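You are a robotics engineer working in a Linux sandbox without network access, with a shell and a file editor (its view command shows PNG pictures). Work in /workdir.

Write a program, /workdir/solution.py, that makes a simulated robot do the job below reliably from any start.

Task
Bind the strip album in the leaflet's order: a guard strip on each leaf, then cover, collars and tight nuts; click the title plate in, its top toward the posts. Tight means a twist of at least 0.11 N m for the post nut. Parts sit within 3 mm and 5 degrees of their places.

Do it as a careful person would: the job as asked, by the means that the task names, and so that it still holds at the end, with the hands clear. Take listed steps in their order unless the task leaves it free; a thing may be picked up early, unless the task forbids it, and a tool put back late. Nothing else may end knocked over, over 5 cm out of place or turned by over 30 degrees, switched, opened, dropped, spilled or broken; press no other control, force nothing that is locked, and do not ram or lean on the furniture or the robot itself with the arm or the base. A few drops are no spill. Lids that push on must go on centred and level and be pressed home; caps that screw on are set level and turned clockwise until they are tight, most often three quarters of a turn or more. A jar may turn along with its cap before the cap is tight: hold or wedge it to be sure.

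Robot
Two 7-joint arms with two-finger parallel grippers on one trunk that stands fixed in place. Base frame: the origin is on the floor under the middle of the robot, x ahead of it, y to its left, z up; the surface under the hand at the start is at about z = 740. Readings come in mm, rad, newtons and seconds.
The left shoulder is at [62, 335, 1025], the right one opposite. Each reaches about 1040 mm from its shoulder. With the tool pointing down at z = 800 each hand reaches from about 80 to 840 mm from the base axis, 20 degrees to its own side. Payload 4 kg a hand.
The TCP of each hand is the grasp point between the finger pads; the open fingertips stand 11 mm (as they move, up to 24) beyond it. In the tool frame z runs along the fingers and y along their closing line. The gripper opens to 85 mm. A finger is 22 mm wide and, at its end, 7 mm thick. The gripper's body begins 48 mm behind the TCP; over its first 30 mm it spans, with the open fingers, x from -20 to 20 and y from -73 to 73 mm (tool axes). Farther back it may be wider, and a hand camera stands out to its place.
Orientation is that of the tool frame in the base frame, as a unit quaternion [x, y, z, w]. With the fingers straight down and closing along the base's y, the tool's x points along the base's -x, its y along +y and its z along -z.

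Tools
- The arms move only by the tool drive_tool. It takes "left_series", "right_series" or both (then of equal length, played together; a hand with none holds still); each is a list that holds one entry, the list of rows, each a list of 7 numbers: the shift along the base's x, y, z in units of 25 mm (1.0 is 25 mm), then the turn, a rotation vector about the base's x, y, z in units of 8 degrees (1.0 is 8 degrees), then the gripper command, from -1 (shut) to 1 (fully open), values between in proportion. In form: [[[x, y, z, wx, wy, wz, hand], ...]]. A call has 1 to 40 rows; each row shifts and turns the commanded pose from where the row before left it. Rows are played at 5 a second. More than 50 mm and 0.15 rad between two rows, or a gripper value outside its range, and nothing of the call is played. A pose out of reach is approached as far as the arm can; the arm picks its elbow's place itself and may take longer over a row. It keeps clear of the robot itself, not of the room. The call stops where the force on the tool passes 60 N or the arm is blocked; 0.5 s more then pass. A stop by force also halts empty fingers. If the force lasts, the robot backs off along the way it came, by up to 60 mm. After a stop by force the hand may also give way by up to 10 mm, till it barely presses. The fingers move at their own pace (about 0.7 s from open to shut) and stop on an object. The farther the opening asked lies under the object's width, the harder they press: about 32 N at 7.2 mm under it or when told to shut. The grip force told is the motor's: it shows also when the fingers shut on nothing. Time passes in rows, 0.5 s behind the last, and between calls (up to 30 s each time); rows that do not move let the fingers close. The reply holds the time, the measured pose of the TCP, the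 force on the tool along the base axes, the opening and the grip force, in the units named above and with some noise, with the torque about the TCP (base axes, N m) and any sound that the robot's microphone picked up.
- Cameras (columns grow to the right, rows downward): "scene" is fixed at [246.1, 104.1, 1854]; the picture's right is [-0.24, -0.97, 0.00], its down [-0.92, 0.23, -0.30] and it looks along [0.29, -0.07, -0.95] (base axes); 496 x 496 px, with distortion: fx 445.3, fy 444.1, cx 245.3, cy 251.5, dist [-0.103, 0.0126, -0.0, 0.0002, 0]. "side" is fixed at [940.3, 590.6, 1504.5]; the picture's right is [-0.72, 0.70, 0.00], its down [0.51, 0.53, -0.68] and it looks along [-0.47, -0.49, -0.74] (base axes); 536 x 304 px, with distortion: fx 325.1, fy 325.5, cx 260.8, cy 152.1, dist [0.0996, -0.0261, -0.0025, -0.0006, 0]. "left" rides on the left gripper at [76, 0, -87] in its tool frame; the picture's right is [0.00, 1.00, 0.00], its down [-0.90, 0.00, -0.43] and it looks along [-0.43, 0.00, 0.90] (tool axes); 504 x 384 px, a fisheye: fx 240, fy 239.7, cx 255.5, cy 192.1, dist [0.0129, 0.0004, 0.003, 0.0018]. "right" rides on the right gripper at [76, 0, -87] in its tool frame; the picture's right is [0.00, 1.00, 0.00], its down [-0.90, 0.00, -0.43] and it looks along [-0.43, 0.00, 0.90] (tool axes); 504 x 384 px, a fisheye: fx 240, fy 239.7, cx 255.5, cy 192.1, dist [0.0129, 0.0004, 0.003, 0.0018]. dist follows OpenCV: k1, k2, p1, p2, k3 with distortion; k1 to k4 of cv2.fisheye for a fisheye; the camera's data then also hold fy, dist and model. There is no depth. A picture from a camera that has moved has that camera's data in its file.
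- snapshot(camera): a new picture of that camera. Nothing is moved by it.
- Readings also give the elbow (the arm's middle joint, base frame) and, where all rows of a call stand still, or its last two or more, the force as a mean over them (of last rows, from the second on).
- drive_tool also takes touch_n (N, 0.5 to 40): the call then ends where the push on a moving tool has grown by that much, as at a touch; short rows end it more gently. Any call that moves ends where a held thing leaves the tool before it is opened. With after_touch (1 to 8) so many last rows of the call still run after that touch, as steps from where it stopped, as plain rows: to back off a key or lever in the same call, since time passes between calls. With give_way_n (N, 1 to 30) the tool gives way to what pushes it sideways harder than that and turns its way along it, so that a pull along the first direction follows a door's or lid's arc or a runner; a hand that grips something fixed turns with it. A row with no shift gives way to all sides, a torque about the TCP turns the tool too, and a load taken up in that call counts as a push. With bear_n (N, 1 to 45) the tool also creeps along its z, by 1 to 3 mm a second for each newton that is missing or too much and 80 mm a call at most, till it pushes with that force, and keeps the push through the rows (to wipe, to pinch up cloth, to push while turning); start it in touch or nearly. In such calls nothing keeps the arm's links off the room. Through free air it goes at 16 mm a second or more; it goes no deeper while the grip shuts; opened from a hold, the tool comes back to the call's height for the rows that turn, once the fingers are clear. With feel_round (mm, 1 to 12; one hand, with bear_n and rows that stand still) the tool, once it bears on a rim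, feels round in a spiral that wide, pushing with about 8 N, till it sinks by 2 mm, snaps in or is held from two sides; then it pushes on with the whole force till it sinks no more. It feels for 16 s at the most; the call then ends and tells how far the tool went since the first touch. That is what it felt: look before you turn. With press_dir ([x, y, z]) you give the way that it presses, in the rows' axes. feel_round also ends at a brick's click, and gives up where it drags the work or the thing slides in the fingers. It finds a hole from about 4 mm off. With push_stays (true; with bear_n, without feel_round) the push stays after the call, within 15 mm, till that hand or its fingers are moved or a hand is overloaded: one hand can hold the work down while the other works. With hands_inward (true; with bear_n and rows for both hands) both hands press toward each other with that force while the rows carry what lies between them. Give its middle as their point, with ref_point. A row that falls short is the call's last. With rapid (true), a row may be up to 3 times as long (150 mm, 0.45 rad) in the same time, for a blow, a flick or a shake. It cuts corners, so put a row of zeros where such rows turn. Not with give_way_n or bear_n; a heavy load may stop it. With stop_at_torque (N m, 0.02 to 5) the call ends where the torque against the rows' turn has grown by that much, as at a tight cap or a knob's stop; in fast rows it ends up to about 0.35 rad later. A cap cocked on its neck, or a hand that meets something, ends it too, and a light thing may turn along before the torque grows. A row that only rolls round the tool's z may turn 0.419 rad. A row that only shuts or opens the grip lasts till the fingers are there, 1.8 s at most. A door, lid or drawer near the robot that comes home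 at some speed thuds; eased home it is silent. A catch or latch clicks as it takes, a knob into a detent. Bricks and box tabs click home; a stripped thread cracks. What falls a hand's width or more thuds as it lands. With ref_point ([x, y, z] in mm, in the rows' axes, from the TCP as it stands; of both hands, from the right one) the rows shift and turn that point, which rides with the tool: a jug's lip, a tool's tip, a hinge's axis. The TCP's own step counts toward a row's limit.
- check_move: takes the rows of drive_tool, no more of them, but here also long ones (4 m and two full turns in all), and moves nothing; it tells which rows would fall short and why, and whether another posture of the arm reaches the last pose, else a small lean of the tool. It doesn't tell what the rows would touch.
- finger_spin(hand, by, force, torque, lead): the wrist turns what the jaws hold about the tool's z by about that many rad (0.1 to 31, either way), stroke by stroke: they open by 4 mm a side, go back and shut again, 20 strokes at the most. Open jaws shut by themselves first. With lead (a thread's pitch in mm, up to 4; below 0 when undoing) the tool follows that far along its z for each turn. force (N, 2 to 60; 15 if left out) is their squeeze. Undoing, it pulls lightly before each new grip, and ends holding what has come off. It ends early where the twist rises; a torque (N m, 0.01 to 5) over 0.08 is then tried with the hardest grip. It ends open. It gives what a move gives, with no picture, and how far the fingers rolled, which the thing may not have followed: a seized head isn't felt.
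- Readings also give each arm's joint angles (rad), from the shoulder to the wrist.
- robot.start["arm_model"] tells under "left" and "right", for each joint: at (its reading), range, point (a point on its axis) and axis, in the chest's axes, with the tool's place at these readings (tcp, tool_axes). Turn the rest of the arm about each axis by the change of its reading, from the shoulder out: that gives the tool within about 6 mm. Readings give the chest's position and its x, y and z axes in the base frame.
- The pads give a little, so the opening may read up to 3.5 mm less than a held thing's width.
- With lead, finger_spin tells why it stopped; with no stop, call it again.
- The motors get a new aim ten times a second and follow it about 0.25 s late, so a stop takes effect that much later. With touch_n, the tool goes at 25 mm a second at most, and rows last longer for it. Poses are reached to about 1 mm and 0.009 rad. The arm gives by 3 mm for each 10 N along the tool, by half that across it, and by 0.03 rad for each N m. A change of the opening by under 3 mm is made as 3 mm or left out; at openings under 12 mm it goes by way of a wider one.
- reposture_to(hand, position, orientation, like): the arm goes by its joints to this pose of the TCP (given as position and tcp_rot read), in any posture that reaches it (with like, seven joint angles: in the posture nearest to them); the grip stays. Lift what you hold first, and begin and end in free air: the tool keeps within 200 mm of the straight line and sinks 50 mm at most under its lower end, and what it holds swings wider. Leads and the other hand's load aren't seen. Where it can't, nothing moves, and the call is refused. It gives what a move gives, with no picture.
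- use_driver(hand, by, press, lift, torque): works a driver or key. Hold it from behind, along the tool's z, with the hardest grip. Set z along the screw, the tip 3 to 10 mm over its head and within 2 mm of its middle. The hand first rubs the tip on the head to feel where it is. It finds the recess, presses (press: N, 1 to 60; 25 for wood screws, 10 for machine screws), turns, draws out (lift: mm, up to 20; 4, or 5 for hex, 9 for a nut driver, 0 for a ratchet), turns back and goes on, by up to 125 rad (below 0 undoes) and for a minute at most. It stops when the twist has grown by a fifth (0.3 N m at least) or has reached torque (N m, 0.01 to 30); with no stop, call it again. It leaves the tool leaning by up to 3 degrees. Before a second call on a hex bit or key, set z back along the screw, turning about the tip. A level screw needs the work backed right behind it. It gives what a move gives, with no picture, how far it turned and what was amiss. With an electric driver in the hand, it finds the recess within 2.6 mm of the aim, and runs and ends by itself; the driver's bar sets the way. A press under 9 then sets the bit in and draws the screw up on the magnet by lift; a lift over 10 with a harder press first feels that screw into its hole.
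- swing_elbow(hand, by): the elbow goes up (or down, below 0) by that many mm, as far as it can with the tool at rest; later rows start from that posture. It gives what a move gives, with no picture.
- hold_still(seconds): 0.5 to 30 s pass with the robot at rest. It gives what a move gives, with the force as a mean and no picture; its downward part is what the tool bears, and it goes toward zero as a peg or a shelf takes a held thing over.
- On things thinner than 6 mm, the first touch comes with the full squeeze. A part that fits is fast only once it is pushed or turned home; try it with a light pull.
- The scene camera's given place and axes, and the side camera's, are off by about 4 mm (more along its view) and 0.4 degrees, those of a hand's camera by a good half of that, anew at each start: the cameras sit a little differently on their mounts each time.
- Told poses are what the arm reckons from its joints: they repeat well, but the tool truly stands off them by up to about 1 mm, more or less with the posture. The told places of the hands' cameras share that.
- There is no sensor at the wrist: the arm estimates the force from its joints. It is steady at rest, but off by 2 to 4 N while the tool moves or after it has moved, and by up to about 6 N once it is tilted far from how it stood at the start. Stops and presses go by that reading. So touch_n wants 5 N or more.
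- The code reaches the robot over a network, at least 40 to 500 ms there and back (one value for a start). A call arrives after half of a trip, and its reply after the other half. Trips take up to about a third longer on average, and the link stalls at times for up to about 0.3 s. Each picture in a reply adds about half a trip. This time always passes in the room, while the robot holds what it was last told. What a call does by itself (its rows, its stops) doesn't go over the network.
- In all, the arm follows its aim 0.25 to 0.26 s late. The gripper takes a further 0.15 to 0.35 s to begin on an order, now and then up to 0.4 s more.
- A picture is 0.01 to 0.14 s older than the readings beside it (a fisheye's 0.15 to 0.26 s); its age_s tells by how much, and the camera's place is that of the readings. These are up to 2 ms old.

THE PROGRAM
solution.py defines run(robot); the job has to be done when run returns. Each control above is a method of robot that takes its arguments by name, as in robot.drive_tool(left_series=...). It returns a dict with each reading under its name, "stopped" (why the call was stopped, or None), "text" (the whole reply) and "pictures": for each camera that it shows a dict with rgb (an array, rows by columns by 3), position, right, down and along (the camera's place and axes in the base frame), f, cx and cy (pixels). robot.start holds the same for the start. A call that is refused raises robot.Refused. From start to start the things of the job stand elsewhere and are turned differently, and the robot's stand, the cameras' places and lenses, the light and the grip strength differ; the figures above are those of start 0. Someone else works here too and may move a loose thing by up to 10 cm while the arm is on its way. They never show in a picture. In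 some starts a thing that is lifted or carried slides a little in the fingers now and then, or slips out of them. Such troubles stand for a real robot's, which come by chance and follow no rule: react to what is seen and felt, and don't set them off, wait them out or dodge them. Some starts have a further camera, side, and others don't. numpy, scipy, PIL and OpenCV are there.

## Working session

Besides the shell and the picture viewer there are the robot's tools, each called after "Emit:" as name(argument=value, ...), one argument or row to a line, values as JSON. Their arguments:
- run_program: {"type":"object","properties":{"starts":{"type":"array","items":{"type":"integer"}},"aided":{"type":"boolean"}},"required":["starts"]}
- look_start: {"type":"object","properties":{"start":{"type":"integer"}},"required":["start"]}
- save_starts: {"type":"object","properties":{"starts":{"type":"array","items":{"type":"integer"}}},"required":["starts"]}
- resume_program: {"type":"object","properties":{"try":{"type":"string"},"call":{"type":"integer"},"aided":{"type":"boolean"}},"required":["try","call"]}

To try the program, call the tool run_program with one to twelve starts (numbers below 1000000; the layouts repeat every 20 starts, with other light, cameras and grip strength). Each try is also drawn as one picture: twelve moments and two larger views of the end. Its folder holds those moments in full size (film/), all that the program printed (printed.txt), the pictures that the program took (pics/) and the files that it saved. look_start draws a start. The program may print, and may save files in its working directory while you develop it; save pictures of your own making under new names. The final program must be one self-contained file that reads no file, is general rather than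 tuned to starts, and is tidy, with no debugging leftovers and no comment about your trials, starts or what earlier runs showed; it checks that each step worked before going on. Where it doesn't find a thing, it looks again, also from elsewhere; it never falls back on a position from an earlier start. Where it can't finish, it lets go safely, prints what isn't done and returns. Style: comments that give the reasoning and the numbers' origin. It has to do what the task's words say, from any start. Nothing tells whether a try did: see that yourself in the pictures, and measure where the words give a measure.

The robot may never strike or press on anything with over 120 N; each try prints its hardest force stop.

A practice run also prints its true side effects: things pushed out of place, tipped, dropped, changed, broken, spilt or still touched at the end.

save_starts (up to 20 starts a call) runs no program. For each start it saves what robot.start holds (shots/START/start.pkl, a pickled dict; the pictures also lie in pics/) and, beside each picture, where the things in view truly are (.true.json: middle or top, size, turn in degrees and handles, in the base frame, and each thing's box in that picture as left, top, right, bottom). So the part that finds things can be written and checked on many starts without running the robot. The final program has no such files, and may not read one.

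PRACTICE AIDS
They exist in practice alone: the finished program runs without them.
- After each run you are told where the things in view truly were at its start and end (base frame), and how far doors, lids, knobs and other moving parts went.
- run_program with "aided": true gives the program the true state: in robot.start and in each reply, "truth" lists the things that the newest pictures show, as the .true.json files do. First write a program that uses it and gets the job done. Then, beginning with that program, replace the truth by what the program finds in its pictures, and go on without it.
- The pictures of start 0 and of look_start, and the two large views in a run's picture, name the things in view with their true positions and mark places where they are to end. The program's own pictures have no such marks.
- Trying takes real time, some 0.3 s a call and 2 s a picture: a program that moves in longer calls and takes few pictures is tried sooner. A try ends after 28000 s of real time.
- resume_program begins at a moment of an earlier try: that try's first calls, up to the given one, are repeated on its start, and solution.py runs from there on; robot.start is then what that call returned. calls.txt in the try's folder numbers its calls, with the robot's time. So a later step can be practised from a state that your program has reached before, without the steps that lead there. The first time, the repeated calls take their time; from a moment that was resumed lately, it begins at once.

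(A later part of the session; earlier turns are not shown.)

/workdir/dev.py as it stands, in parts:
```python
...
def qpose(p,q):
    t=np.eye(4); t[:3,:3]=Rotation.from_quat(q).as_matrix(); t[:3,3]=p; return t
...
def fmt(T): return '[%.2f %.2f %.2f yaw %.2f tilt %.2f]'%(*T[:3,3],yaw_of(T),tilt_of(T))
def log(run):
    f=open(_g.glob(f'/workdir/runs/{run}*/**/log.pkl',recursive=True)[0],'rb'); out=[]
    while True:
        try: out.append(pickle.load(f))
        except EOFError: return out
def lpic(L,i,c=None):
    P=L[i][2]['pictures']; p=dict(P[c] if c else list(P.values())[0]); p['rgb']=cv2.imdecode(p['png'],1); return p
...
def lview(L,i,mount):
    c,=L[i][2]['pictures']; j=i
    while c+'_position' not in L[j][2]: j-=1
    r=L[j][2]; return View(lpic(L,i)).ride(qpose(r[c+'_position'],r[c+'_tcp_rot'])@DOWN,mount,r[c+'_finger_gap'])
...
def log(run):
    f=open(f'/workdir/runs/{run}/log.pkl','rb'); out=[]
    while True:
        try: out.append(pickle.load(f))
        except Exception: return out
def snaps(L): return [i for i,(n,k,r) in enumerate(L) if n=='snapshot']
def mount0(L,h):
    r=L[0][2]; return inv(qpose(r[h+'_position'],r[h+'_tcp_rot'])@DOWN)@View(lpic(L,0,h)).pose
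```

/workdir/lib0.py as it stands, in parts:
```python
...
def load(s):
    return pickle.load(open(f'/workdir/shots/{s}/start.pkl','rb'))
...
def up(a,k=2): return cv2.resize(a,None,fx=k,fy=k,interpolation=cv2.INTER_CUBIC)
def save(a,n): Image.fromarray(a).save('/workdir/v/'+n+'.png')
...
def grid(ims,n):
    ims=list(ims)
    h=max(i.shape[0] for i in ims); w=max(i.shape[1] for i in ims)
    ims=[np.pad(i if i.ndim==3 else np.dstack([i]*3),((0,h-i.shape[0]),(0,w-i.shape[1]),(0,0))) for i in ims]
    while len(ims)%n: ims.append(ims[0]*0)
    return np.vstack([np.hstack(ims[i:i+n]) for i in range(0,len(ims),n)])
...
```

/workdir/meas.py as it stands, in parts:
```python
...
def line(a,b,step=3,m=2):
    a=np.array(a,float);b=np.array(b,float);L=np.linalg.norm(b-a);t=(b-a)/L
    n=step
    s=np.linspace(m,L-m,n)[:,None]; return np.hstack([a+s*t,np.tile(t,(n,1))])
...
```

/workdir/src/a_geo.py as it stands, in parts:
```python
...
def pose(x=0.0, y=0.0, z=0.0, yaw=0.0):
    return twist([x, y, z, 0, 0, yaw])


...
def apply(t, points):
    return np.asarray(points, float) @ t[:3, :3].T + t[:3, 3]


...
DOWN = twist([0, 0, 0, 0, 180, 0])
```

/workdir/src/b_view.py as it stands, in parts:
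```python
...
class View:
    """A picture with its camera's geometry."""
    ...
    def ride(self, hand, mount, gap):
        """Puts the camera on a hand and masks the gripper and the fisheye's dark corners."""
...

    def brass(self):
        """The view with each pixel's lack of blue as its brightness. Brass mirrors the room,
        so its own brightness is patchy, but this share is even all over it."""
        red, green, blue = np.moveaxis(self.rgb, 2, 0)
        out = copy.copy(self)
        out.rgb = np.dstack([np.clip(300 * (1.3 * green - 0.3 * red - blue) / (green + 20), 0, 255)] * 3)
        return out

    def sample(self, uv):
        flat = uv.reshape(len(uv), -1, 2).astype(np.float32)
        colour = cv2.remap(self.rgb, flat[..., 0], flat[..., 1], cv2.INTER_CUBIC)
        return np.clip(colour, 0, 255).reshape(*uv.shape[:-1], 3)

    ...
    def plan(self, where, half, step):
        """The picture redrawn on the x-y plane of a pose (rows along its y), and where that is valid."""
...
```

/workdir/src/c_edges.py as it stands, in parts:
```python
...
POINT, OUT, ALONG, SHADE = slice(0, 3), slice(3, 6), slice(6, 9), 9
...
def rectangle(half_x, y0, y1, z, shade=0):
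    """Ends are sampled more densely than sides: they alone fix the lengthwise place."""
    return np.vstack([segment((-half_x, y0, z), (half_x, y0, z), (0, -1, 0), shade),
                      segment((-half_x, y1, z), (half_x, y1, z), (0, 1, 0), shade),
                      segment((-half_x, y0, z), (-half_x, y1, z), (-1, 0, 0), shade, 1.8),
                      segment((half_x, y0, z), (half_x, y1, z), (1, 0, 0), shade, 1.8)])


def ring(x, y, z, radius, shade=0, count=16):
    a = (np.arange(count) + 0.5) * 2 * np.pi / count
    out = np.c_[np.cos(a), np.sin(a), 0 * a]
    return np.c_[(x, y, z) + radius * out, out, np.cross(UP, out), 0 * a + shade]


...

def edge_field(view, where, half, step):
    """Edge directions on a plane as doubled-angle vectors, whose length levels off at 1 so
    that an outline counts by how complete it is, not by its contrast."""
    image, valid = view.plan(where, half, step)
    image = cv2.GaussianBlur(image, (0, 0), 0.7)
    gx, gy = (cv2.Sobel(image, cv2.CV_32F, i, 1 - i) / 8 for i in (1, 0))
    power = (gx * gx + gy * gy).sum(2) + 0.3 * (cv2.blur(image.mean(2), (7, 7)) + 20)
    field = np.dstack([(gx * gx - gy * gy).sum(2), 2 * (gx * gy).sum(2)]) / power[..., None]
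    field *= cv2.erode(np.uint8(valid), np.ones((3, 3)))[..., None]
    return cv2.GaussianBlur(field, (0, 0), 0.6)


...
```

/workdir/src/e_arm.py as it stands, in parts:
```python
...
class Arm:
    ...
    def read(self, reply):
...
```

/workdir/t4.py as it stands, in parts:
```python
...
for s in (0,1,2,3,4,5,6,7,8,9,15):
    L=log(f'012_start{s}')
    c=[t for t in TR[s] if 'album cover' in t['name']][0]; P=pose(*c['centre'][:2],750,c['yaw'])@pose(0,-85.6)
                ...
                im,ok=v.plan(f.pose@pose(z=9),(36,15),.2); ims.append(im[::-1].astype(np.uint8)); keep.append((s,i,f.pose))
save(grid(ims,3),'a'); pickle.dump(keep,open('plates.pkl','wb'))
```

View /workdir/v/a.png

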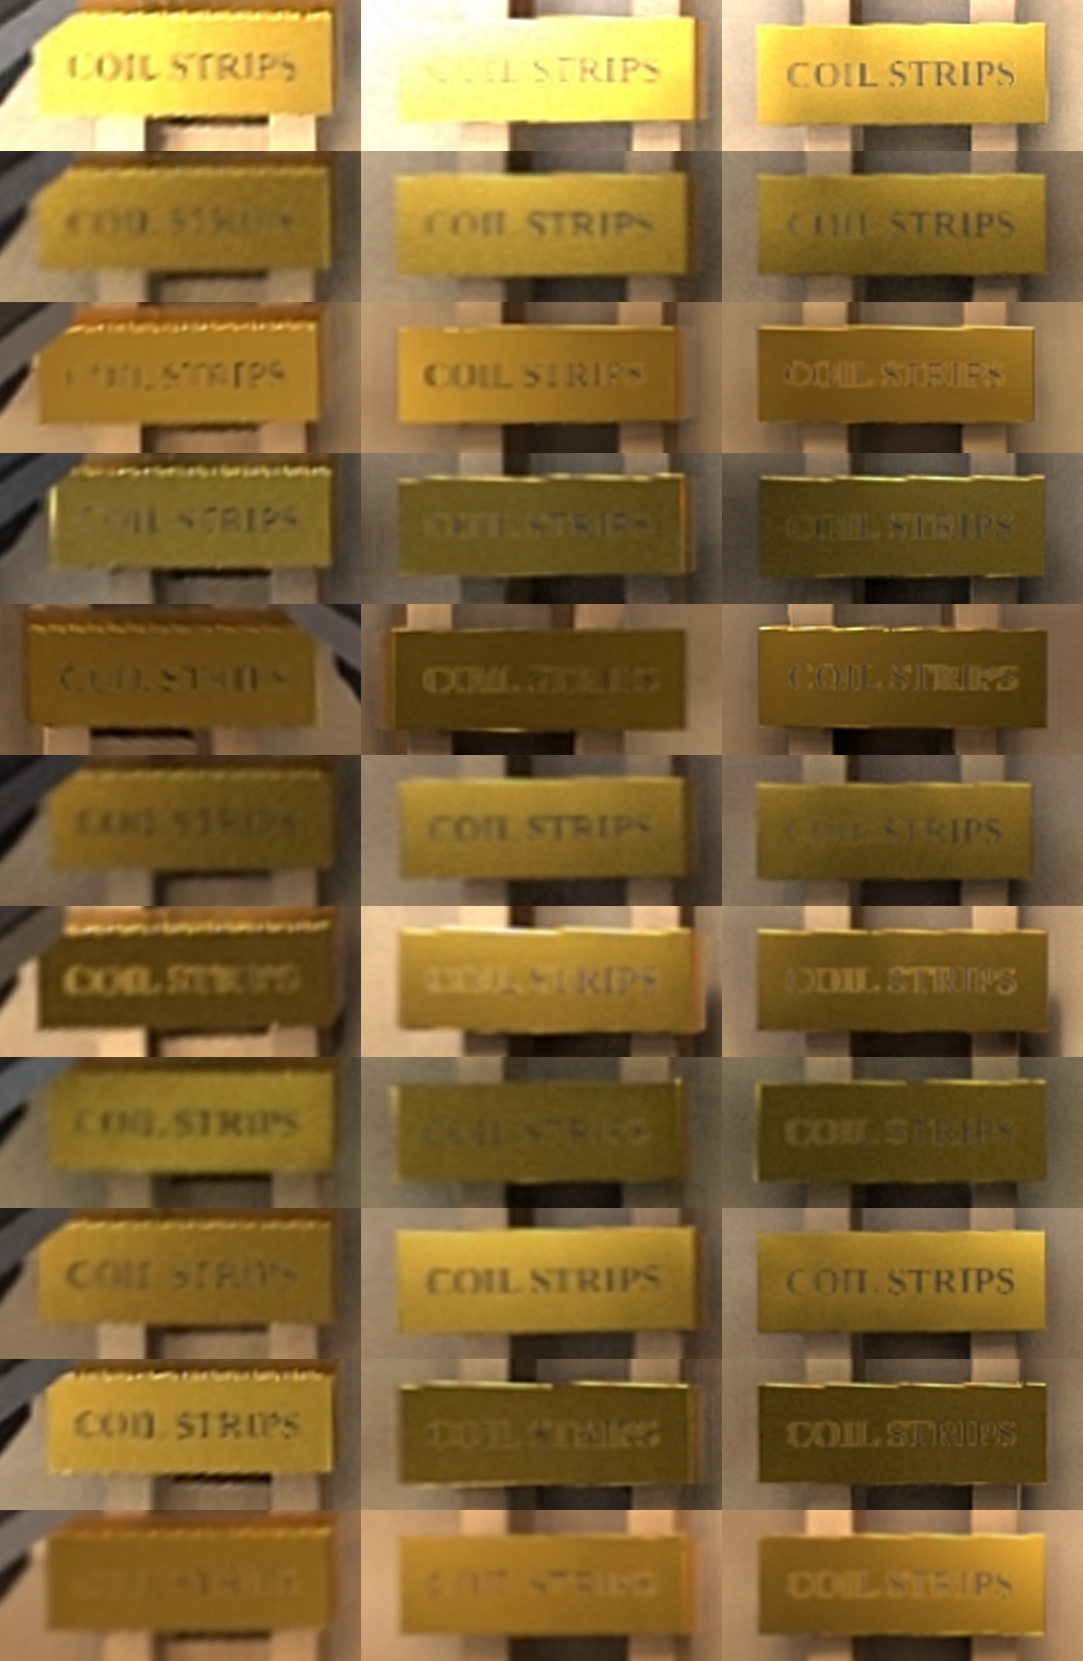

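```bash
cd /workdir && cat > t5.py <<'EOF'
from dev import *
print(cv2.__version__)
keep=pickle.load(open('plates.pkl','rb'))
def templ(font,th,W):
    ink=np.zeros((120,900),np.uint8); cv2.putText(ink,'COIL STRIPS',(10,100),font,3,255,th,cv2.LINE_AA)
    x,y,w,h=cv2.boundingRect(ink); ink=cv2.resize(ink[y:y+h,x:x+w],(int(W*4),22),interpolation=cv2.INTER_AREA)
    return cv2.GaussianBlur(np.pad(ink,3).astype(np.float32),(0,0),1)
def hp(a): return a-cv2.GaussianBlur(a,(0,0),5)
ims=[]; Ls={}
for s,i,T in keep:
    L=Ls.setdefault(s,None) or log(f'012_start{s}'); Ls={s:L}
    v=lview(L,i,mount0(L,'right'))
    im,_=v.brass().plan(T@pose(z=9),(27,6.5),.25); im=-im[::-1,:,0]
    out=[]
    for font,th in ((cv2.FONT_HERSHEY_COMPLEX,5),(cv2.FONT_HERSHEY_SIMPLEX,8)):
        sc=[max(cv2.matchTemplate(np.ascontiguousarray(hp(a)),hp(templ(font,th,W)),cv2.TM_CCOEFF_NORMED).max() for W in (44,45,46,47)) for a in (im,im[::-1,::-1])]
        out+=sc
    print(s,i,np.round(out,2))
    ims.append(up(np.clip(hp(im)/hp(im).std()*40+100,0,255).astype(np.uint8),2))
ims.append(up(np.pad(templ(cv2.FONT_HERSHEY_COMPLEX,5,45.5),14).astype(np.uint8),2))
ims.append(up(np.pad(templ(cv2.FONT_HERSHEY_SIMPLEX,8,45.5),14).astype(np.uint8),2))
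save(grid(ims,3),'a')
EOF
python t5.py
```

```text
4.12.0
0 43 [0.27 0.22 0.26 0.23]
0 45 [0.17 0.15 0.2  0.18]
0 47 [0.25 0.19 0.22 0.19]
1 43 [0.2  0.19 0.19 0.24]
1 45 [0.29 0.24 0.27 0.28]
1 47 [0.34 0.22 0.28 0.19]
2 45 [0.3  0.25 0.28 0.21]
2 47 [0.3  0.26 0.26 0.21]
2 49 [0.38 0.26 0.38 0.25]
3 43 [0.27 0.25 0.28 0.27]
3 45 [0.31 0.27 0.33 0.25]
3 47 [0.47 0.34 0.38 0.3 ]
4 45 [0.21 0.18 0.21 0.19]
4 47 [0.43 0.29 0.45 0.3 ]
4 49 [0.44 0.31 0.43 0.28]
5 47 [0.24 0.21 0.22 0.17]
5 49 [0.27 0.19 0.2  0.22]
5 51 [0.36 0.25 0.28 0.25]
6 45 [0.33 0.3  0.36 0.26]
6 47 [0.32 0.26 0.32 0.22]
6 49 [0.48 0.36 0.41 0.29]
7 47 [0.26 0.24 0.26 0.18]
7 49 [0.26 0.21 0.29 0.18]
7 51 [0.44 0.31 0.39 0.26]
8 45 [0.28 0.24 0.28 0.2 ]
8 47 [0.25 0.3  0.25 0.28]
8 49 [0.24 0.16 0.27 0.19]
9 47 [0.32 0.24 0.29 0.24]
9 49 [0.37 0.25 0.39 0.27]
9 51 [0.44 0.3  0.4  0.31]
15 41 [0.24 0.21 0.25 0.18]
15 43 [0.31 0.24 0.28 0.22]
15 45 [0.44 0.32 0.4  0.29]
```

View /workdir/v/a.png

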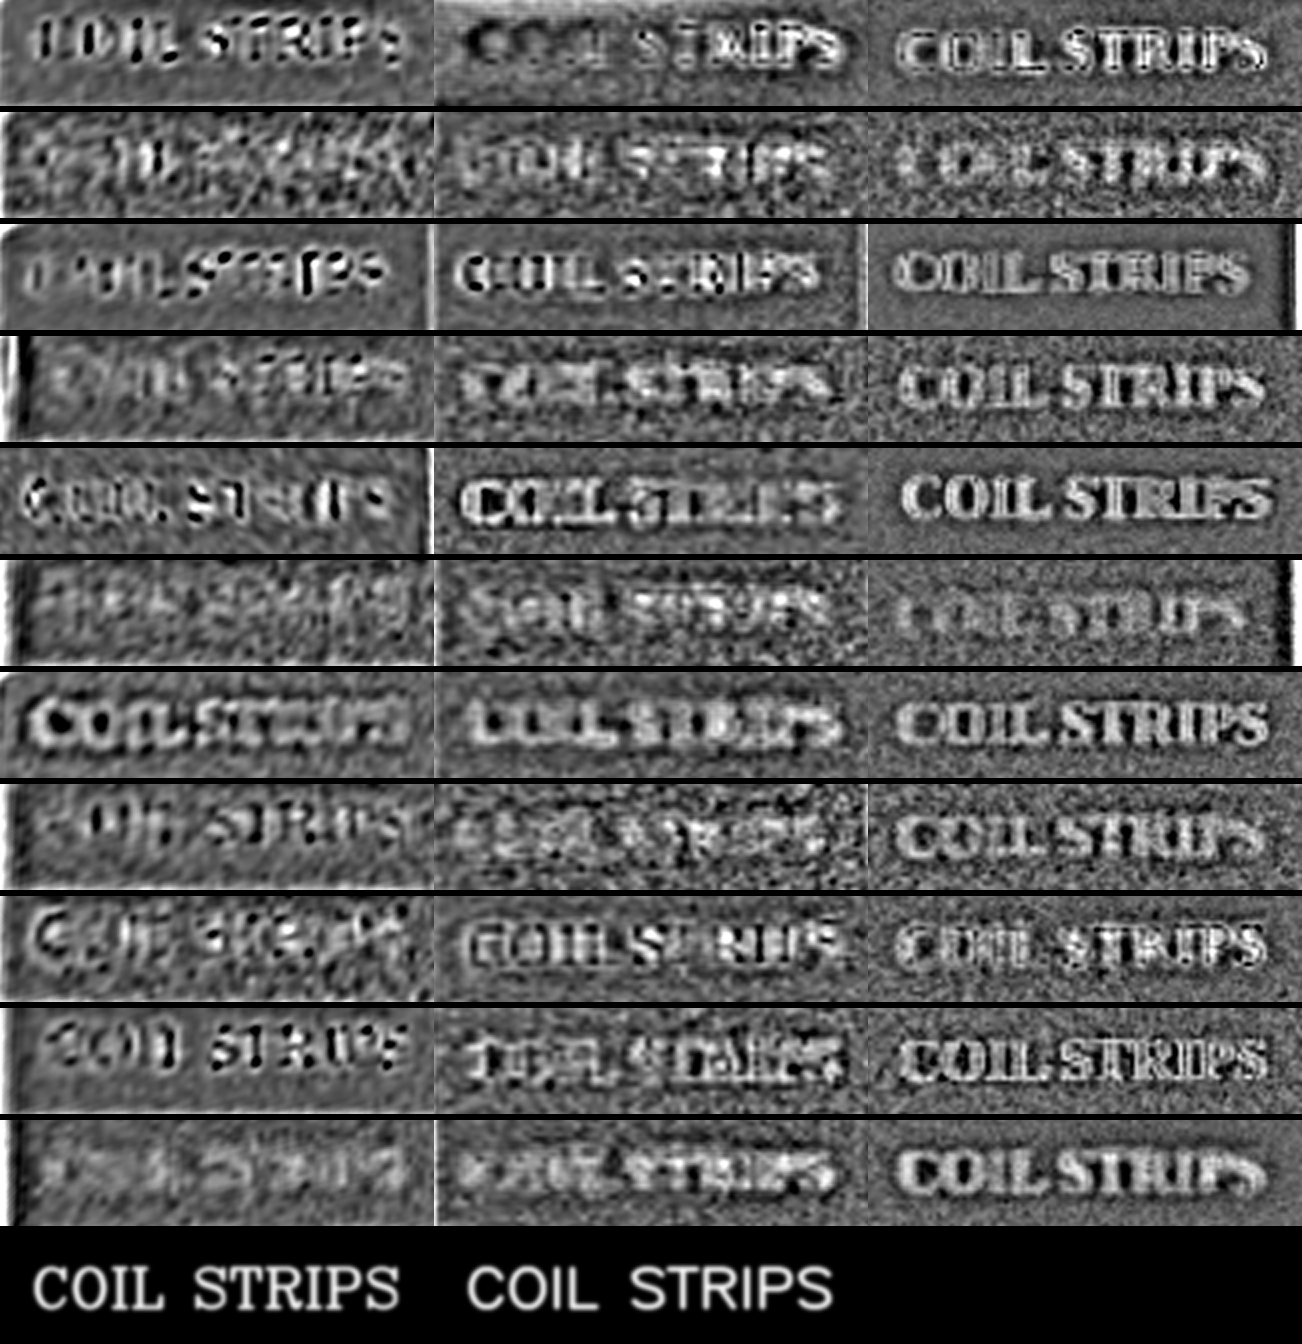

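```bash
cd /workdir && cat > t6.py <<'EOF'
from dev import *
keep=pickle.load(open('plates.pkl','rb'))
Ls={}; P=[]
for s,i,T in keep:
    L=Ls.setdefault(s,None) or log(f'012_start{s}'); Ls={s:L}
    v=lview(L,i,mount0(L,'right'))
    P.append((s,i,v.plan(T@pose(z=9),(27,6.5),.25)[0][::-1],-v.brass().plan(T@pose(z=9),(27,6.5),.25)[0][::-1,:,0]))
pickle.dump(P,open('plates2.pkl','wb'))
def hp(a): return a-cv2.GaussianBlur(a,(0,0),10)
D={(s,i):(a,b) for s,i,a,b in P}
src=[-D[8,49][0][...,0],-D[0,47][0][...,0],D[15,45][1],D[6,49][1],D[4,49][1],D[2,49][1],-D[1,47][0][...,0]]
src=[np.ascontiguousarray(a-cv2.blur(np.vstack([a[5:10],a[-10:-5]]).mean(0)[None],(9,1))) for a in src]
ref=src[2]; acc=[]
m=np.zeros(ref.shape,np.uint8); m[8:-8,10:-10]=1
for a in src:
    best=None
    for sx in (.96,.98,1,1.02,1.04):
      for dx in range(-10,11,2):
        try: c,W=cv2.findTransformECC(ref,a,np.float32([[sx,0,dx],[0,1,0]]),cv2.MOTION_AFFINE,(3,50,1e-5),m,3)
        except: continue
        if best is None or c>best[0]: best=c,W
    print(best[0],best[1].round(2).tolist())
    w=cv2.warpAffine(a,best[1],ref.shape[::-1],flags=cv2.WARP_INVERSE_MAP|cv2.INTER_CUBIC); acc.append(w/w[14:40,20:195].std())
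M=np.mean(acc,0); save(up(np.clip(M*70+30,0,255).astype(np.uint8),6),'a')
for oy in (0,1):
  S=cv2.resize(M[13+oy:41+oy,12:204],None,fx=.5,fy=.5,interpolation=cv2.INTER_AREA)
  for r in S: print(''.join('#' if x>1.45 else ' ' for x in r))
np.save('M.npy',M)
EOF
python t6.py
```

```text
0.7033709995327391 [[1.0099999904632568, 0.009999999776482582, -1.2000000476837158], [-0.0, 0.8500000238418579, 2.8299999237060547]]
0.7038385768309254 [[1.0, 0.009999999776482582, -0.07000000029802322], [-0.0, 0.8999999761581421, 2.7799999713897705]]
1.0000000307081423 [[1.0, -0.0, -0.0], [0.0, 1.0, -0.019999999552965164]]
0.8942427293921603 [[1.0099999904632568, 0.009999999776482582, -0.949999988079071], [-0.0, 0.9900000095367432, 0.6299999952316284]]
0.860316960501757 [[1.0099999904632568, 0.0, 1.440000057220459], [0.009999999776482582, 1.0199999809265137, -1.75]]
0.9554907771877507 [[0.9599999785423279, -0.019999999552965164, -0.5799999833106995], [-0.0, 0.9399999976158142, -0.1599999964237213]]
0.586835295322195 [[1.0099999904632568, -0.05000000074505806, 1.2200000286102295], [0.0, 0.7099999785423279, 5.269999980926514]]
                                                                                                
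                                                     ####    ###        ##   ######             
    ##        #                ##          ##        ###     ###  ##    ###  #######  ##        
   ##         ##    ##   ##    ##          ##        ###     ###  ###   ###  ###########        
  ###        ###    ##    #    ##          ###       ###     ###  ###   ###  #############      
  ###        ###    ##    #    ##          #####     ###     ### ####   ###  ##############     
  ###        ###    ###   #    ##           #####    ###     #######   ####  #######   #####    
  ###        ###    ###   #    ##            ####    ###     #######   ####  ######     #####   
  ###        ###    ##    #    ##              ###   ###     #######    ###  ####         ###   
   ##         ##    ##   ##    ##              ##    ###     ### ####   ###  ###          ##    
    #         ##    #     #    ###             ##    ###     ###  ###  ####  ###      #   ##    
                                #                     ##      #    #    ##    ##                
                                                                                                
                                                                                                
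                                                      ##      #          #    ###               
     #                         ##           #        ####    ###  ##    ###  #######  #         
   ##         ##    ##   ##    ##          ##        ###     ###  ###   ###  ###########        
  ###        ###    ##   ##    ##          ###       ###     ###  ###   ###  ############       
  ###        ###    ##    #    ##          ####      ###     ###  ###   ###  ##############     
  ###        ###    ###   #    ##          ######    ###     #######    ###  ######## ######    
  ###        ###    ###   #    ##           #####    ###     #######   ####  #######   #####    
  ###        ###    ###   #    ##             ####   ###     #######    ###  ####        ####   
  ###         ##    ##   ##    ##              ##    ###     ### ###    ###  ###          ###   
   ##         ##    ##   ##    ###             ##    ###     ###  ###   ###  ###      #   ##    
                               ###             #      ##     ###   ##   ###   ##      #   #     
                                                                                                
                                                                                                
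                                                                                                
```

```bash
cd /workdir && python -c "
from dev import *
P=pickle.load(open('plates2.pkl','rb')); D={(s,i):(a,b) for s,i,a,b in P}
M=np.load('M.npy')
ims=[np.dstack([np.clip(M*70+30,0,255).astype(np.uint8)]*3),D[8,49][0].astype(np.uint8),D[0,47][0].astype(np.uint8)]
out=[]
for a in ims:
    a=up(a,7).copy()
    for x in range(-26,27):
        u=int((x+27)*28+3); cv2.line(a,(u,20),(u,70 if x%5 else 100),(0,255,255),1)
        if x%5==0: cv2.putText(a,str(x),(u-12,16),0,.6,(0,255,255),1)
    out.append(a)
save(grid(out,1),'a')"
```

```text
(no output)
```

View /workdir/v/a.png

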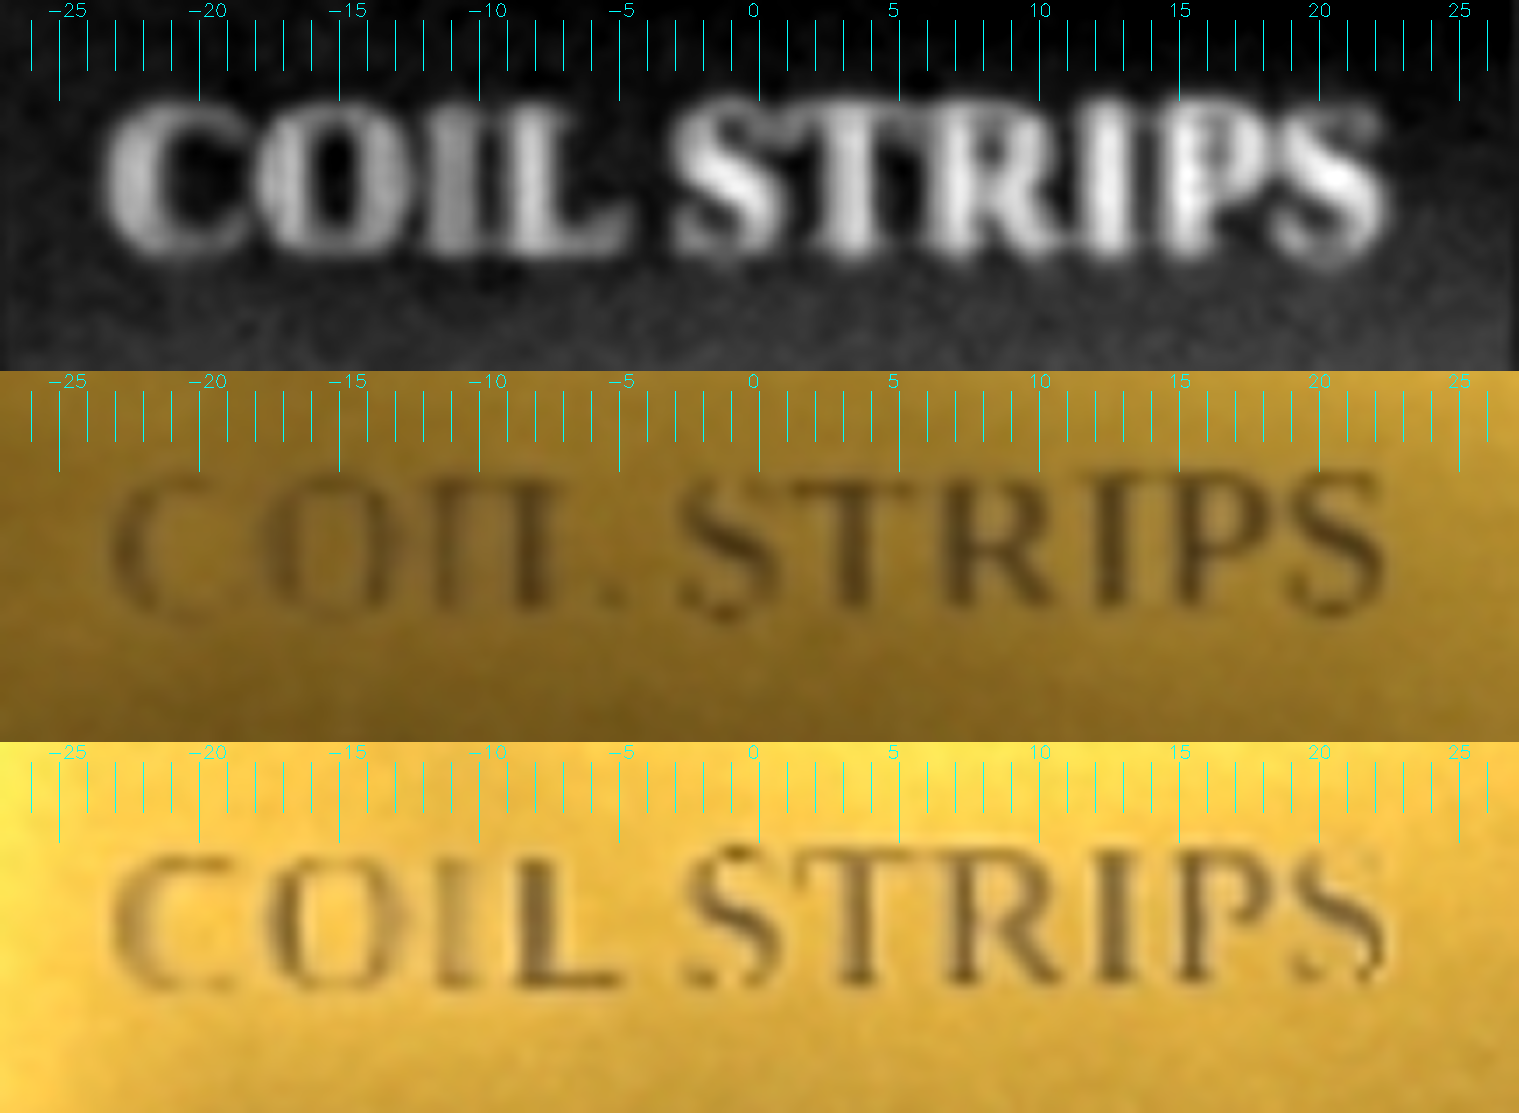

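```bash
cd /workdir && cat > t6.py <<'EOF'
from dev import *
P=pickle.load(open('plates2.pkl','rb'))
B=(-23.0,-17.7,-11.9,-9.2,-4.2,-2.7,1.4,6.2,11.5,14.3,18.8,23.0)
def templ(font,th):
    out=np.zeros((28,184),np.float32)
    for ch,a,b in zip('COIL STRIPS',B,B[1:]):
        if ch==' ': continue
        ink=cv2.putText(np.zeros((120,120),np.uint8),ch,(10,100),font,3,255,th)
        x,y,w,h=cv2.boundingRect(ink); a,b=round(4*(a+23)),round(4*(b+23))
        out[3:-3,a:b]=cv2.resize(ink[y:y+h,x:x+w],(b-a,22),interpolation=cv2.INTER_AREA)
    return cv2.GaussianBlur(out,(0,0),1.2)
def strokes():
    out=np.zeros((28,192),np.float32)
    S=[(x,-2,x,2) for x in (-22,-16.6,-13,-10.6,-7.7,3.7,7.6,10,12.8,15.7)]+[(-7.7,-2.2,-5,-2.2),(-2,1,.6,-1),(2,2.2,5.5,2.2),(17.8,.5,17.8,2),(19.6,1,22.2,-1)]
    for x0,y0,x1,y1 in S: cv2.line(out,(round(4*x0+96),round(14-4*y0)),(round(4*x1+96),round(14-4*y1)),1,3)
    return cv2.GaussianBlur(out,(0,0),1.2)
def score(ims,T,n=4):
    w=T.shape[1]//n; e=ims[0].shape[1]-T.shape[1]
    return np.mean([np.max([cv2.matchTemplate(np.ascontiguousarray(a[:,k*w:(k+1)*w+e]),T[:,k*w:(k+1)*w].copy(),cv2.TM_CCOEFF_NORMED) for a in ims],0) for k in range(n)],0).max()
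def hp(a): return cv2.GaussianBlur(a,(0,0),1)-cv2.GaussianBlur(a,(0,0),sigmaX=6,sigmaY=1)
R=[]
for s,i,rgb,br in P:
    ims=[hp(br),hp(-rgb[...,1]),hp(rgb[...,1])]
    o=[[score(ims,hp(T)),score([a[::-1,::-1] for a in ims],hp(T))] for T in (templ(3,8),strokes())]
    R.append(o)
R=np.array(R)
for k in range(2):
  for j in range(3): print(k,j,R[j::3,k,0].round(2),(R[j::3,k,0]-R[j::3,k,1]).round(2))
EOF
python t6.py
```

```text
0 0 [0.67 0.47 0.41 0.37 0.49 0.35 0.61 0.53 0.56 0.55 0.33] [0.32 0.09 0.06 0.02 0.16 0.09 0.31 0.2  0.2  0.18 0.03]
0 1 [0.5  0.69 0.52 0.42 0.45 0.51 0.52 0.36 0.63 0.38 0.32] [0.18 0.29 0.19 0.1  0.16 0.13 0.24 0.08 0.25 0.05 0.  ]
0 2 [0.74 0.67 0.39 0.62 0.68 0.49 0.7  0.67 0.77 0.68 0.64] [0.36 0.26 0.11 0.31 0.37 0.1  0.31 0.3  0.33 0.35 0.37]
1 0 [0.75 0.64 0.58 0.53 0.61 0.47 0.5  0.7  0.63 0.71 0.51] [0.3  0.21 0.15 0.16 0.28 0.11 0.18 0.27 0.18 0.26 0.14]
1 1 [0.54 0.77 0.53 0.55 0.5  0.69 0.58 0.5  0.61 0.42 0.51] [0.16 0.29 0.18 0.1  0.18 0.27 0.19 0.09 0.19 0.07 0.15]
1 2 [0.84 0.85 0.5  0.73 0.74 0.51 0.77 0.73 0.81 0.68 0.76] [0.28 0.27 0.15 0.26 0.26 0.11 0.24 0.29 0.26 0.21 0.29]
```

```bash
cd /workdir && python -c "
from dev import *
L=log('007_start13'); ims=[]
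for i in snaps(L):
    h=L[i][1]['camera']; v=lview(L,i,mount0(L,h))
    if abs(v.hand[2,3]-815)<2 and L[i-1][2][h+'_finger_gap']>80: ims.append(v.rgb.astype(np.uint8)); print(i,h,fmt(v.hand))
save(grid([up(a[:300,60:440],2.4) for a in (ims[0],ims[8],ims[-2],ims[-1])],2),'a')"
```

```text
20 right [671.20 -163.50 814.50 yaw -93.00 tilt 0.11]
38 left [421.00 376.40 814.30 yaw 89.84 tilt 0.11]
55 left [459.30 197.80 814.70 yaw 95.27 tilt 0.16]
72 left [466.00 376.30 814.20 yaw 89.92 tilt 0.16]
90 right [584.40 -159.40 815.10 yaw -93.08 tilt 0.16]
108 left [511.50 376.60 814.50 yaw 90.16 tilt 0.23]
125 left [634.20 213.20 814.70 yaw 95.27 tilt 0.16]
142 left [555.10 375.90 814.80 yaw 90.16 tilt 0.00]
160 right [498.10 -155.40 814.60 yaw -92.92 tilt 0.11]
178 left [600.30 376.10 815.30 yaw 90.00 tilt 0.11]
195 left [546.40 205.10 814.90 yaw 95.19 tilt 0.26]
212 left [645.90 376.10 814.50 yaw 89.92 tilt 0.16]
230 right [712.30 -356.40 814.90 yaw -93.08 tilt 0.11]
```

View /workdir/v/a.png

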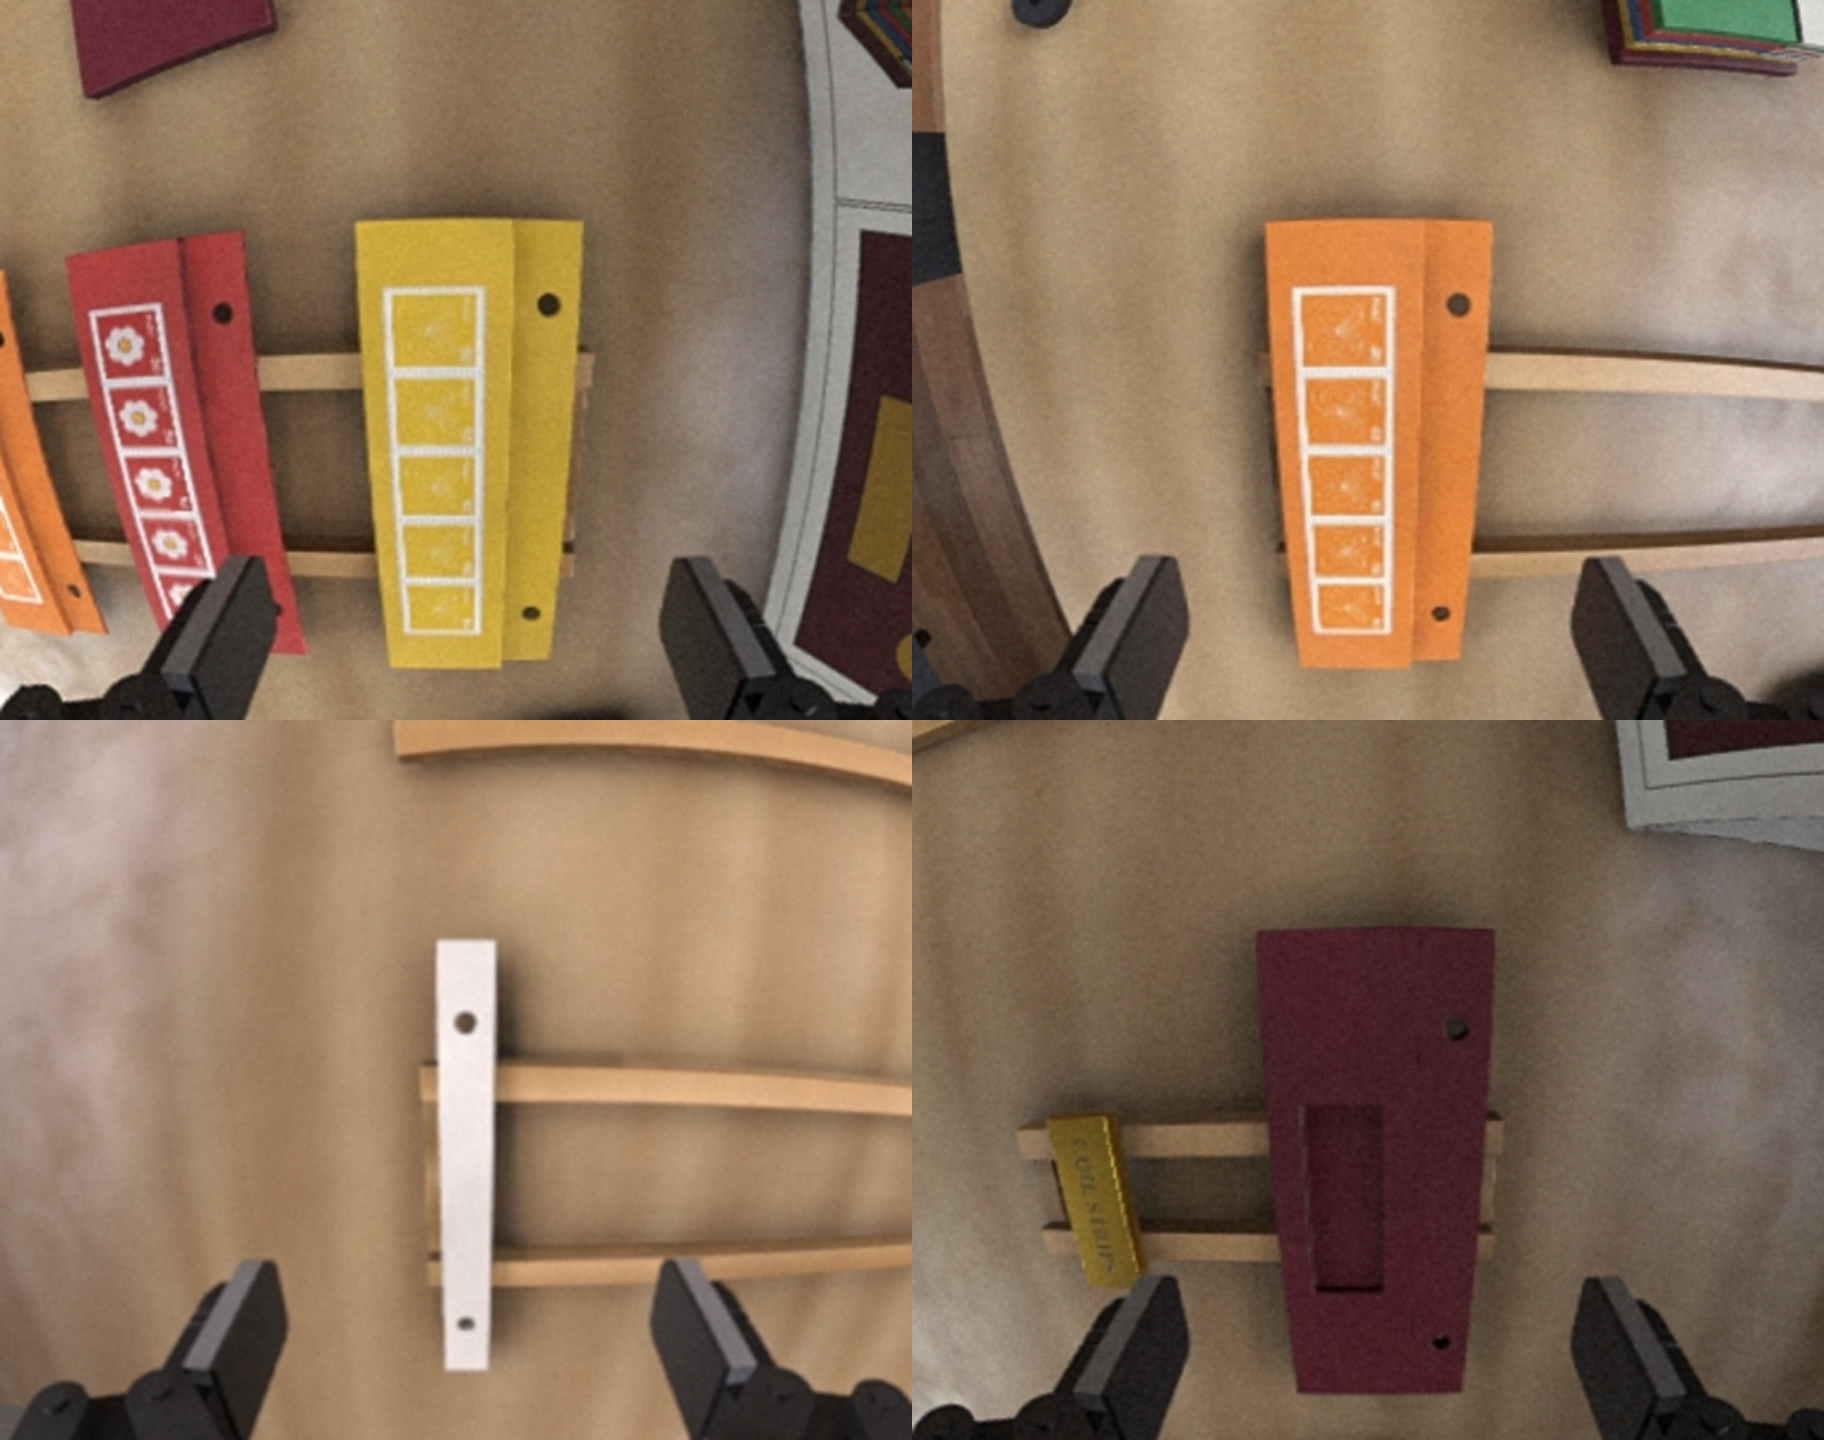

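```bash
cd /workdir && python - <<'EOF'
import re
p='src/b_view.py'; s=open(p).read()
old=s[s.index("    def brass(self):"):s.index("    def sample(self, uv):")]
new='''    def toned(self, tone):
        """The view in shades of grey, as given by one of the tone functions."""
        out = copy.copy(self)
        out.rgb = np.dstack([np.clip(tone(*np.moveaxis(self.rgb, 2, 0)), 0, 255)] * 3)
        return out

'''
s=s.replace(old,new)
s+='''

def brass(red, green, blue):
    """Brass mirrors the room, so its brightness is patchy, but its lack of blue is even."""
    return 300 * (1.3 * green - 0.3 * red - blue) / (green + 20)


def white(red, green, blue):
    """White differs most from wood in blue, which is also the last colour to wash out."""
    return blue


def black(red, green, blue):
    """Black plastic shines grey at some angles, so it is told by being neither bright nor warm."""
    return 200 - 0.4 * red - 0.8 * (red - blue)
'''
open(p,'w').write(s)
p='src/c_edges.py'; s=open(p).read()
s=s[:s.index("def edge_field")]+'''def edge_field(view, where, half, step, tone):
    """Edges on a plane as vectors whose length levels off at 1, so that an outline counts by how
    complete it is, not by its contrast. Without a tone, the angles are doubled to drop the polarity."""
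    image, valid = (view.toned(tone) if tone else view).plan(where, half, step)
    image = cv2.GaussianBlur(image, (0, 0), 0.7)
    gx, gy = (cv2.Sobel(image, cv2.CV_32F, i, 1 - i) / 8 for i in (1, 0))
    power = (gx * gx + gy * gy).sum(2)
    if tone:
        field = -np.dstack([gx[..., 0], gy[..., 0]]) * np.sqrt(3 * power)[..., None]
        faint = 60.0
    else:
        field = np.dstack([(gx * gx - gy * gy).sum(2), 2 * (gx * gy).sum(2)])
        faint = 0.3 * (cv2.blur(image.mean(2), (7, 7)) + 20)
    field *= (cv2.erode(np.uint8(valid), np.ones((3, 3))) / (power + faint))[..., None]
    return cv2.GaussianBlur(field, (0, 0), 0.6)


def score_map(view, edges, where, half, turns, step, tone=None):
    """For each place within half of a pose: how well level edges match there, and at which turn."""
    radius = int(np.hypot(edges[:, 0], edges[:, 1]).max() / step) + 2
    field = edge_field(view, where @ pose(z=edges[:, 2].max()), np.add(half, radius * step), step, tone)
    best = turn = None
    for angle in turns:
        cell = (apply(pose(yaw=angle), edges[:, POINT])[:, :2] / step).round().astype(int) + radius
        phase = (1 if tone else 2) * (np.arctan2(edges[:, 4], edges[:, 3]) + np.radians(angle))
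        template = np.zeros((2 * radius + 1, 2 * radius + 1, 2), np.float32)
        np.add.at(template, (cell[:, 1], cell[:, 0]), np.c_[np.cos(phase), np.sin(phase)] / len(edges))
        score = cv2.matchTemplate(field, template, cv2.TM_CCORR)
        if best is None:
            best, turn = score, np.full(score.shape, float(angle))
        turn[score > best] = angle
        best = np.maximum(best, score)
    return best, turn


def peak(score, turn, where, step):
    """The highest score of a map and its pose."""
    row, col = np.unravel_index(score.argmax(), score.shape)
    return score[row, col], where @ pose((col - score.shape[1] // 2) * step, (row - score.shape[0] // 2) * step,
                                         0, turn[row, col])
'''
open(p,'w').write(s)
EOF
cat > t7.py <<'EOF'
from dev import *
import time,sys
TR=pickle.load(open('TR.pkl','rb'))
def views_of(L):
    V=[]
    r=L[0][2]
    for c in r['pictures']:
        v=View(lpic(L,0,c))
        if c in('left','right'): v.ride(qpose(r[c+'_position'],r[c+'_tcp_rot'])@DOWN,mount0(L,c),85)
        if c!='side': V.append(v)
    for i in snaps(L):
        c=L[i][1]['camera']
        if c=='scene': V.append(View(lpic(L,i)))
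        elif c!='side':
            v=lview(L,i,mount0(L,c))
            if v.hand[2,3]>950: V.append(v)
    return V
K={'slab':(rectangle(73,-28.5,28.5,4),750,range(0,180,4),None,8,50),
   'strip':(rectangle(72,-7.5,7.5,4),750,range(0,180,4),white,6,30),
   'plate':(rectangle(29,-10,10,7),750,range(0,180,10),brass,1,30),
   'collar':(ring(0,0,4,9.5,0,24),740,[0],black,2,20),
   'nut':(ring(0,0,6,11,0,24),740,[0],brass,2,20)}
ST=2.5
if __name__=='__main__':
  for s in (0,1,2,3,4,5,6,7,8,9,15):
    L=log(f'012_start{s}'); V=views_of(L); t0=time.time(); M={}
    for k,(e,z,turns,tone,n,sep) in K.items():
        M[k]=[score_map(v,e,pose(560,0,z),(340,540),turns,ST,tone) for v in V]
    pickle.dump(({k:[(a.astype(np.float16),b.astype(np.uint8)) for a,b in m] for k,m in M.items()},[v.hand is not None for v in V]),open(f'/tmp/M{s}.pkl','wb'))
    print(s,len(V),time.time()-t0)
EOF
python t7.py
```

```text
0 10 12.664782762527466
1 10 11.747310400009155
2 10 12.255229234695435
3 9 11.307897090911865
4 10 12.743386268615723
5 10 12.60885739326477
6 10 12.636895418167114
7 10 12.524860143661499
8 10 12.696338415145874
9 10 12.646288633346558
15 9 10.836569786071777
```

```bash
cd /workdir && cat > t8.py <<'EOF'
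from t7 import *
ims=[]
for s in (0,1,2,3,4,5,6,7,8,9,15):
    M,hand=pickle.load(open(f'/tmp/M{s}.pkl','rb')); L=log(f'012_start{s}'); V=views_of(L)
    sv=[v for v in V if v.hand is None][-1 if s!=7 else 0]
    im=sv.plan(pose(560,0,745),(340,540),ST/1.5)[0].astype(np.uint8).copy()
    taken=None; line=str(s)
    for k,(e,z,turns,tone,n,sep) in K.items():
        S=np.array([m[0] for m in M[k]],np.float32); T=np.array([m[1] for m in M[k]],float)
        if taken is None: taken=np.zeros(S.shape[1:],np.uint8)
        hand=np.array(hand)
        W=[cv2.dilate(a,np.ones((5,5))) for a in S[hand]]+[cv2.dilate(S[~hand].max(0),np.ones((13,13)))]
        S[~hand]*=.8
        tot=(np.sort(W,0)[-2]*2+S.max(0))/3; turn=np.take_along_axis(T,S.argmax(0)[None],0)[0]
        tot[taken>0]=0; out=[]
        for j in range(n+2):
            sc,P=peak(tot,turn,pose(560,0,z),ST)
            hx,hy=np.abs(e[:,:2]).max(0)
            box=lambda m,f=1:((apply(P,[(a*(hx+m),b*(hy+m),0) for a,b in((1,1),(1,-1),(-1,-1),(-1,1))])[:,:2]-(220,-540))/ST*f).round().astype(np.int32)
            cv2.fillConvexPoly(tot,box(hy),0)
            if j<n: cv2.fillConvexPoly(taken,box(0),1)
            cv2.polylines(im,[box(0,1.5)],True,{'slab':(0,255,255),'strip':(0,0,255),'plate':(255,255,255),'collar':(0,255,0),'nut':(255,255,255)}[k] if j<n else (255,0,0))
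            out.append(int(sc*100))
        line+=f' {k} {out[:n][-2:]}|{out[n:]}'
    print(line); ims.append(im.transpose(1,0,2)[::-1,::-1])
save(grid(ims,3),'a')
EOF
python t8.py
```

```text
0 slab [66, 61]|[58, 58] strip [88, 87]|[77, 69] plate [89]|[86, 71] collar [93, 89]|[80, 75] nut [78, 77]|[76, 75]
1 slab [67, 66]|[58, 57] strip [89, 88]|[72, 67] plate [89]|[81, 68] collar [95, 92]|[74, 73] nut [92, 87]|[83, 78]
2 slab [67, 67]|[63, 62] strip [92, 91]|[73, 65] plate [91]|[89, 75] collar [94, 94]|[82, 76] nut [85, 84]|[78, 76]
3 slab [64, 64]|[64, 63] strip [71, 70]|[69, 68] plate [92]|[89, 78] collar [94, 91]|[80, 67] nut [95, 95]|[91, 88]
4 slab [65, 60]|[60, 59] strip [89, 88]|[70, 65] plate [87]|[82, 81] collar [94, 86]|[84, 79] nut [88, 82]|[80, 77]
5 slab [66, 64]|[63, 62] strip [85, 77]|[69, 62] plate [92]|[90, 74] collar [92, 78]|[74, 71] nut [93, 87]|[84, 83]
6 slab [69, 66]|[63, 60] strip [90, 90]|[67, 63] plate [80]|[72, 69] collar [95, 94]|[83, 82] nut [89, 88]|[74, 71]
7 slab [65, 65]|[64, 62] strip [76, 73]|[67, 66] plate [88]|[85, 75] collar [91, 90]|[75, 75] nut [95, 92]|[80, 80]
8 slab [68, 67]|[59, 58] strip [92, 90]|[65, 63] plate [77]|[70, 68] collar [93, 91]|[77, 72] nut [81, 80]|[71, 70]
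9 slab [63, 63]|[62, 60] strip [90, 90]|[75, 70] plate [88]|[83, 64] collar [95, 94]|[79, 77] nut [94, 88]|[77, 76]
15 slab [61, 61]|[60, 56] strip [90, 88]|[64, 62] plate [88]|[76, 73] collar [95, 91]|[81, 78] nut [71, 69]|[68, 68]
```

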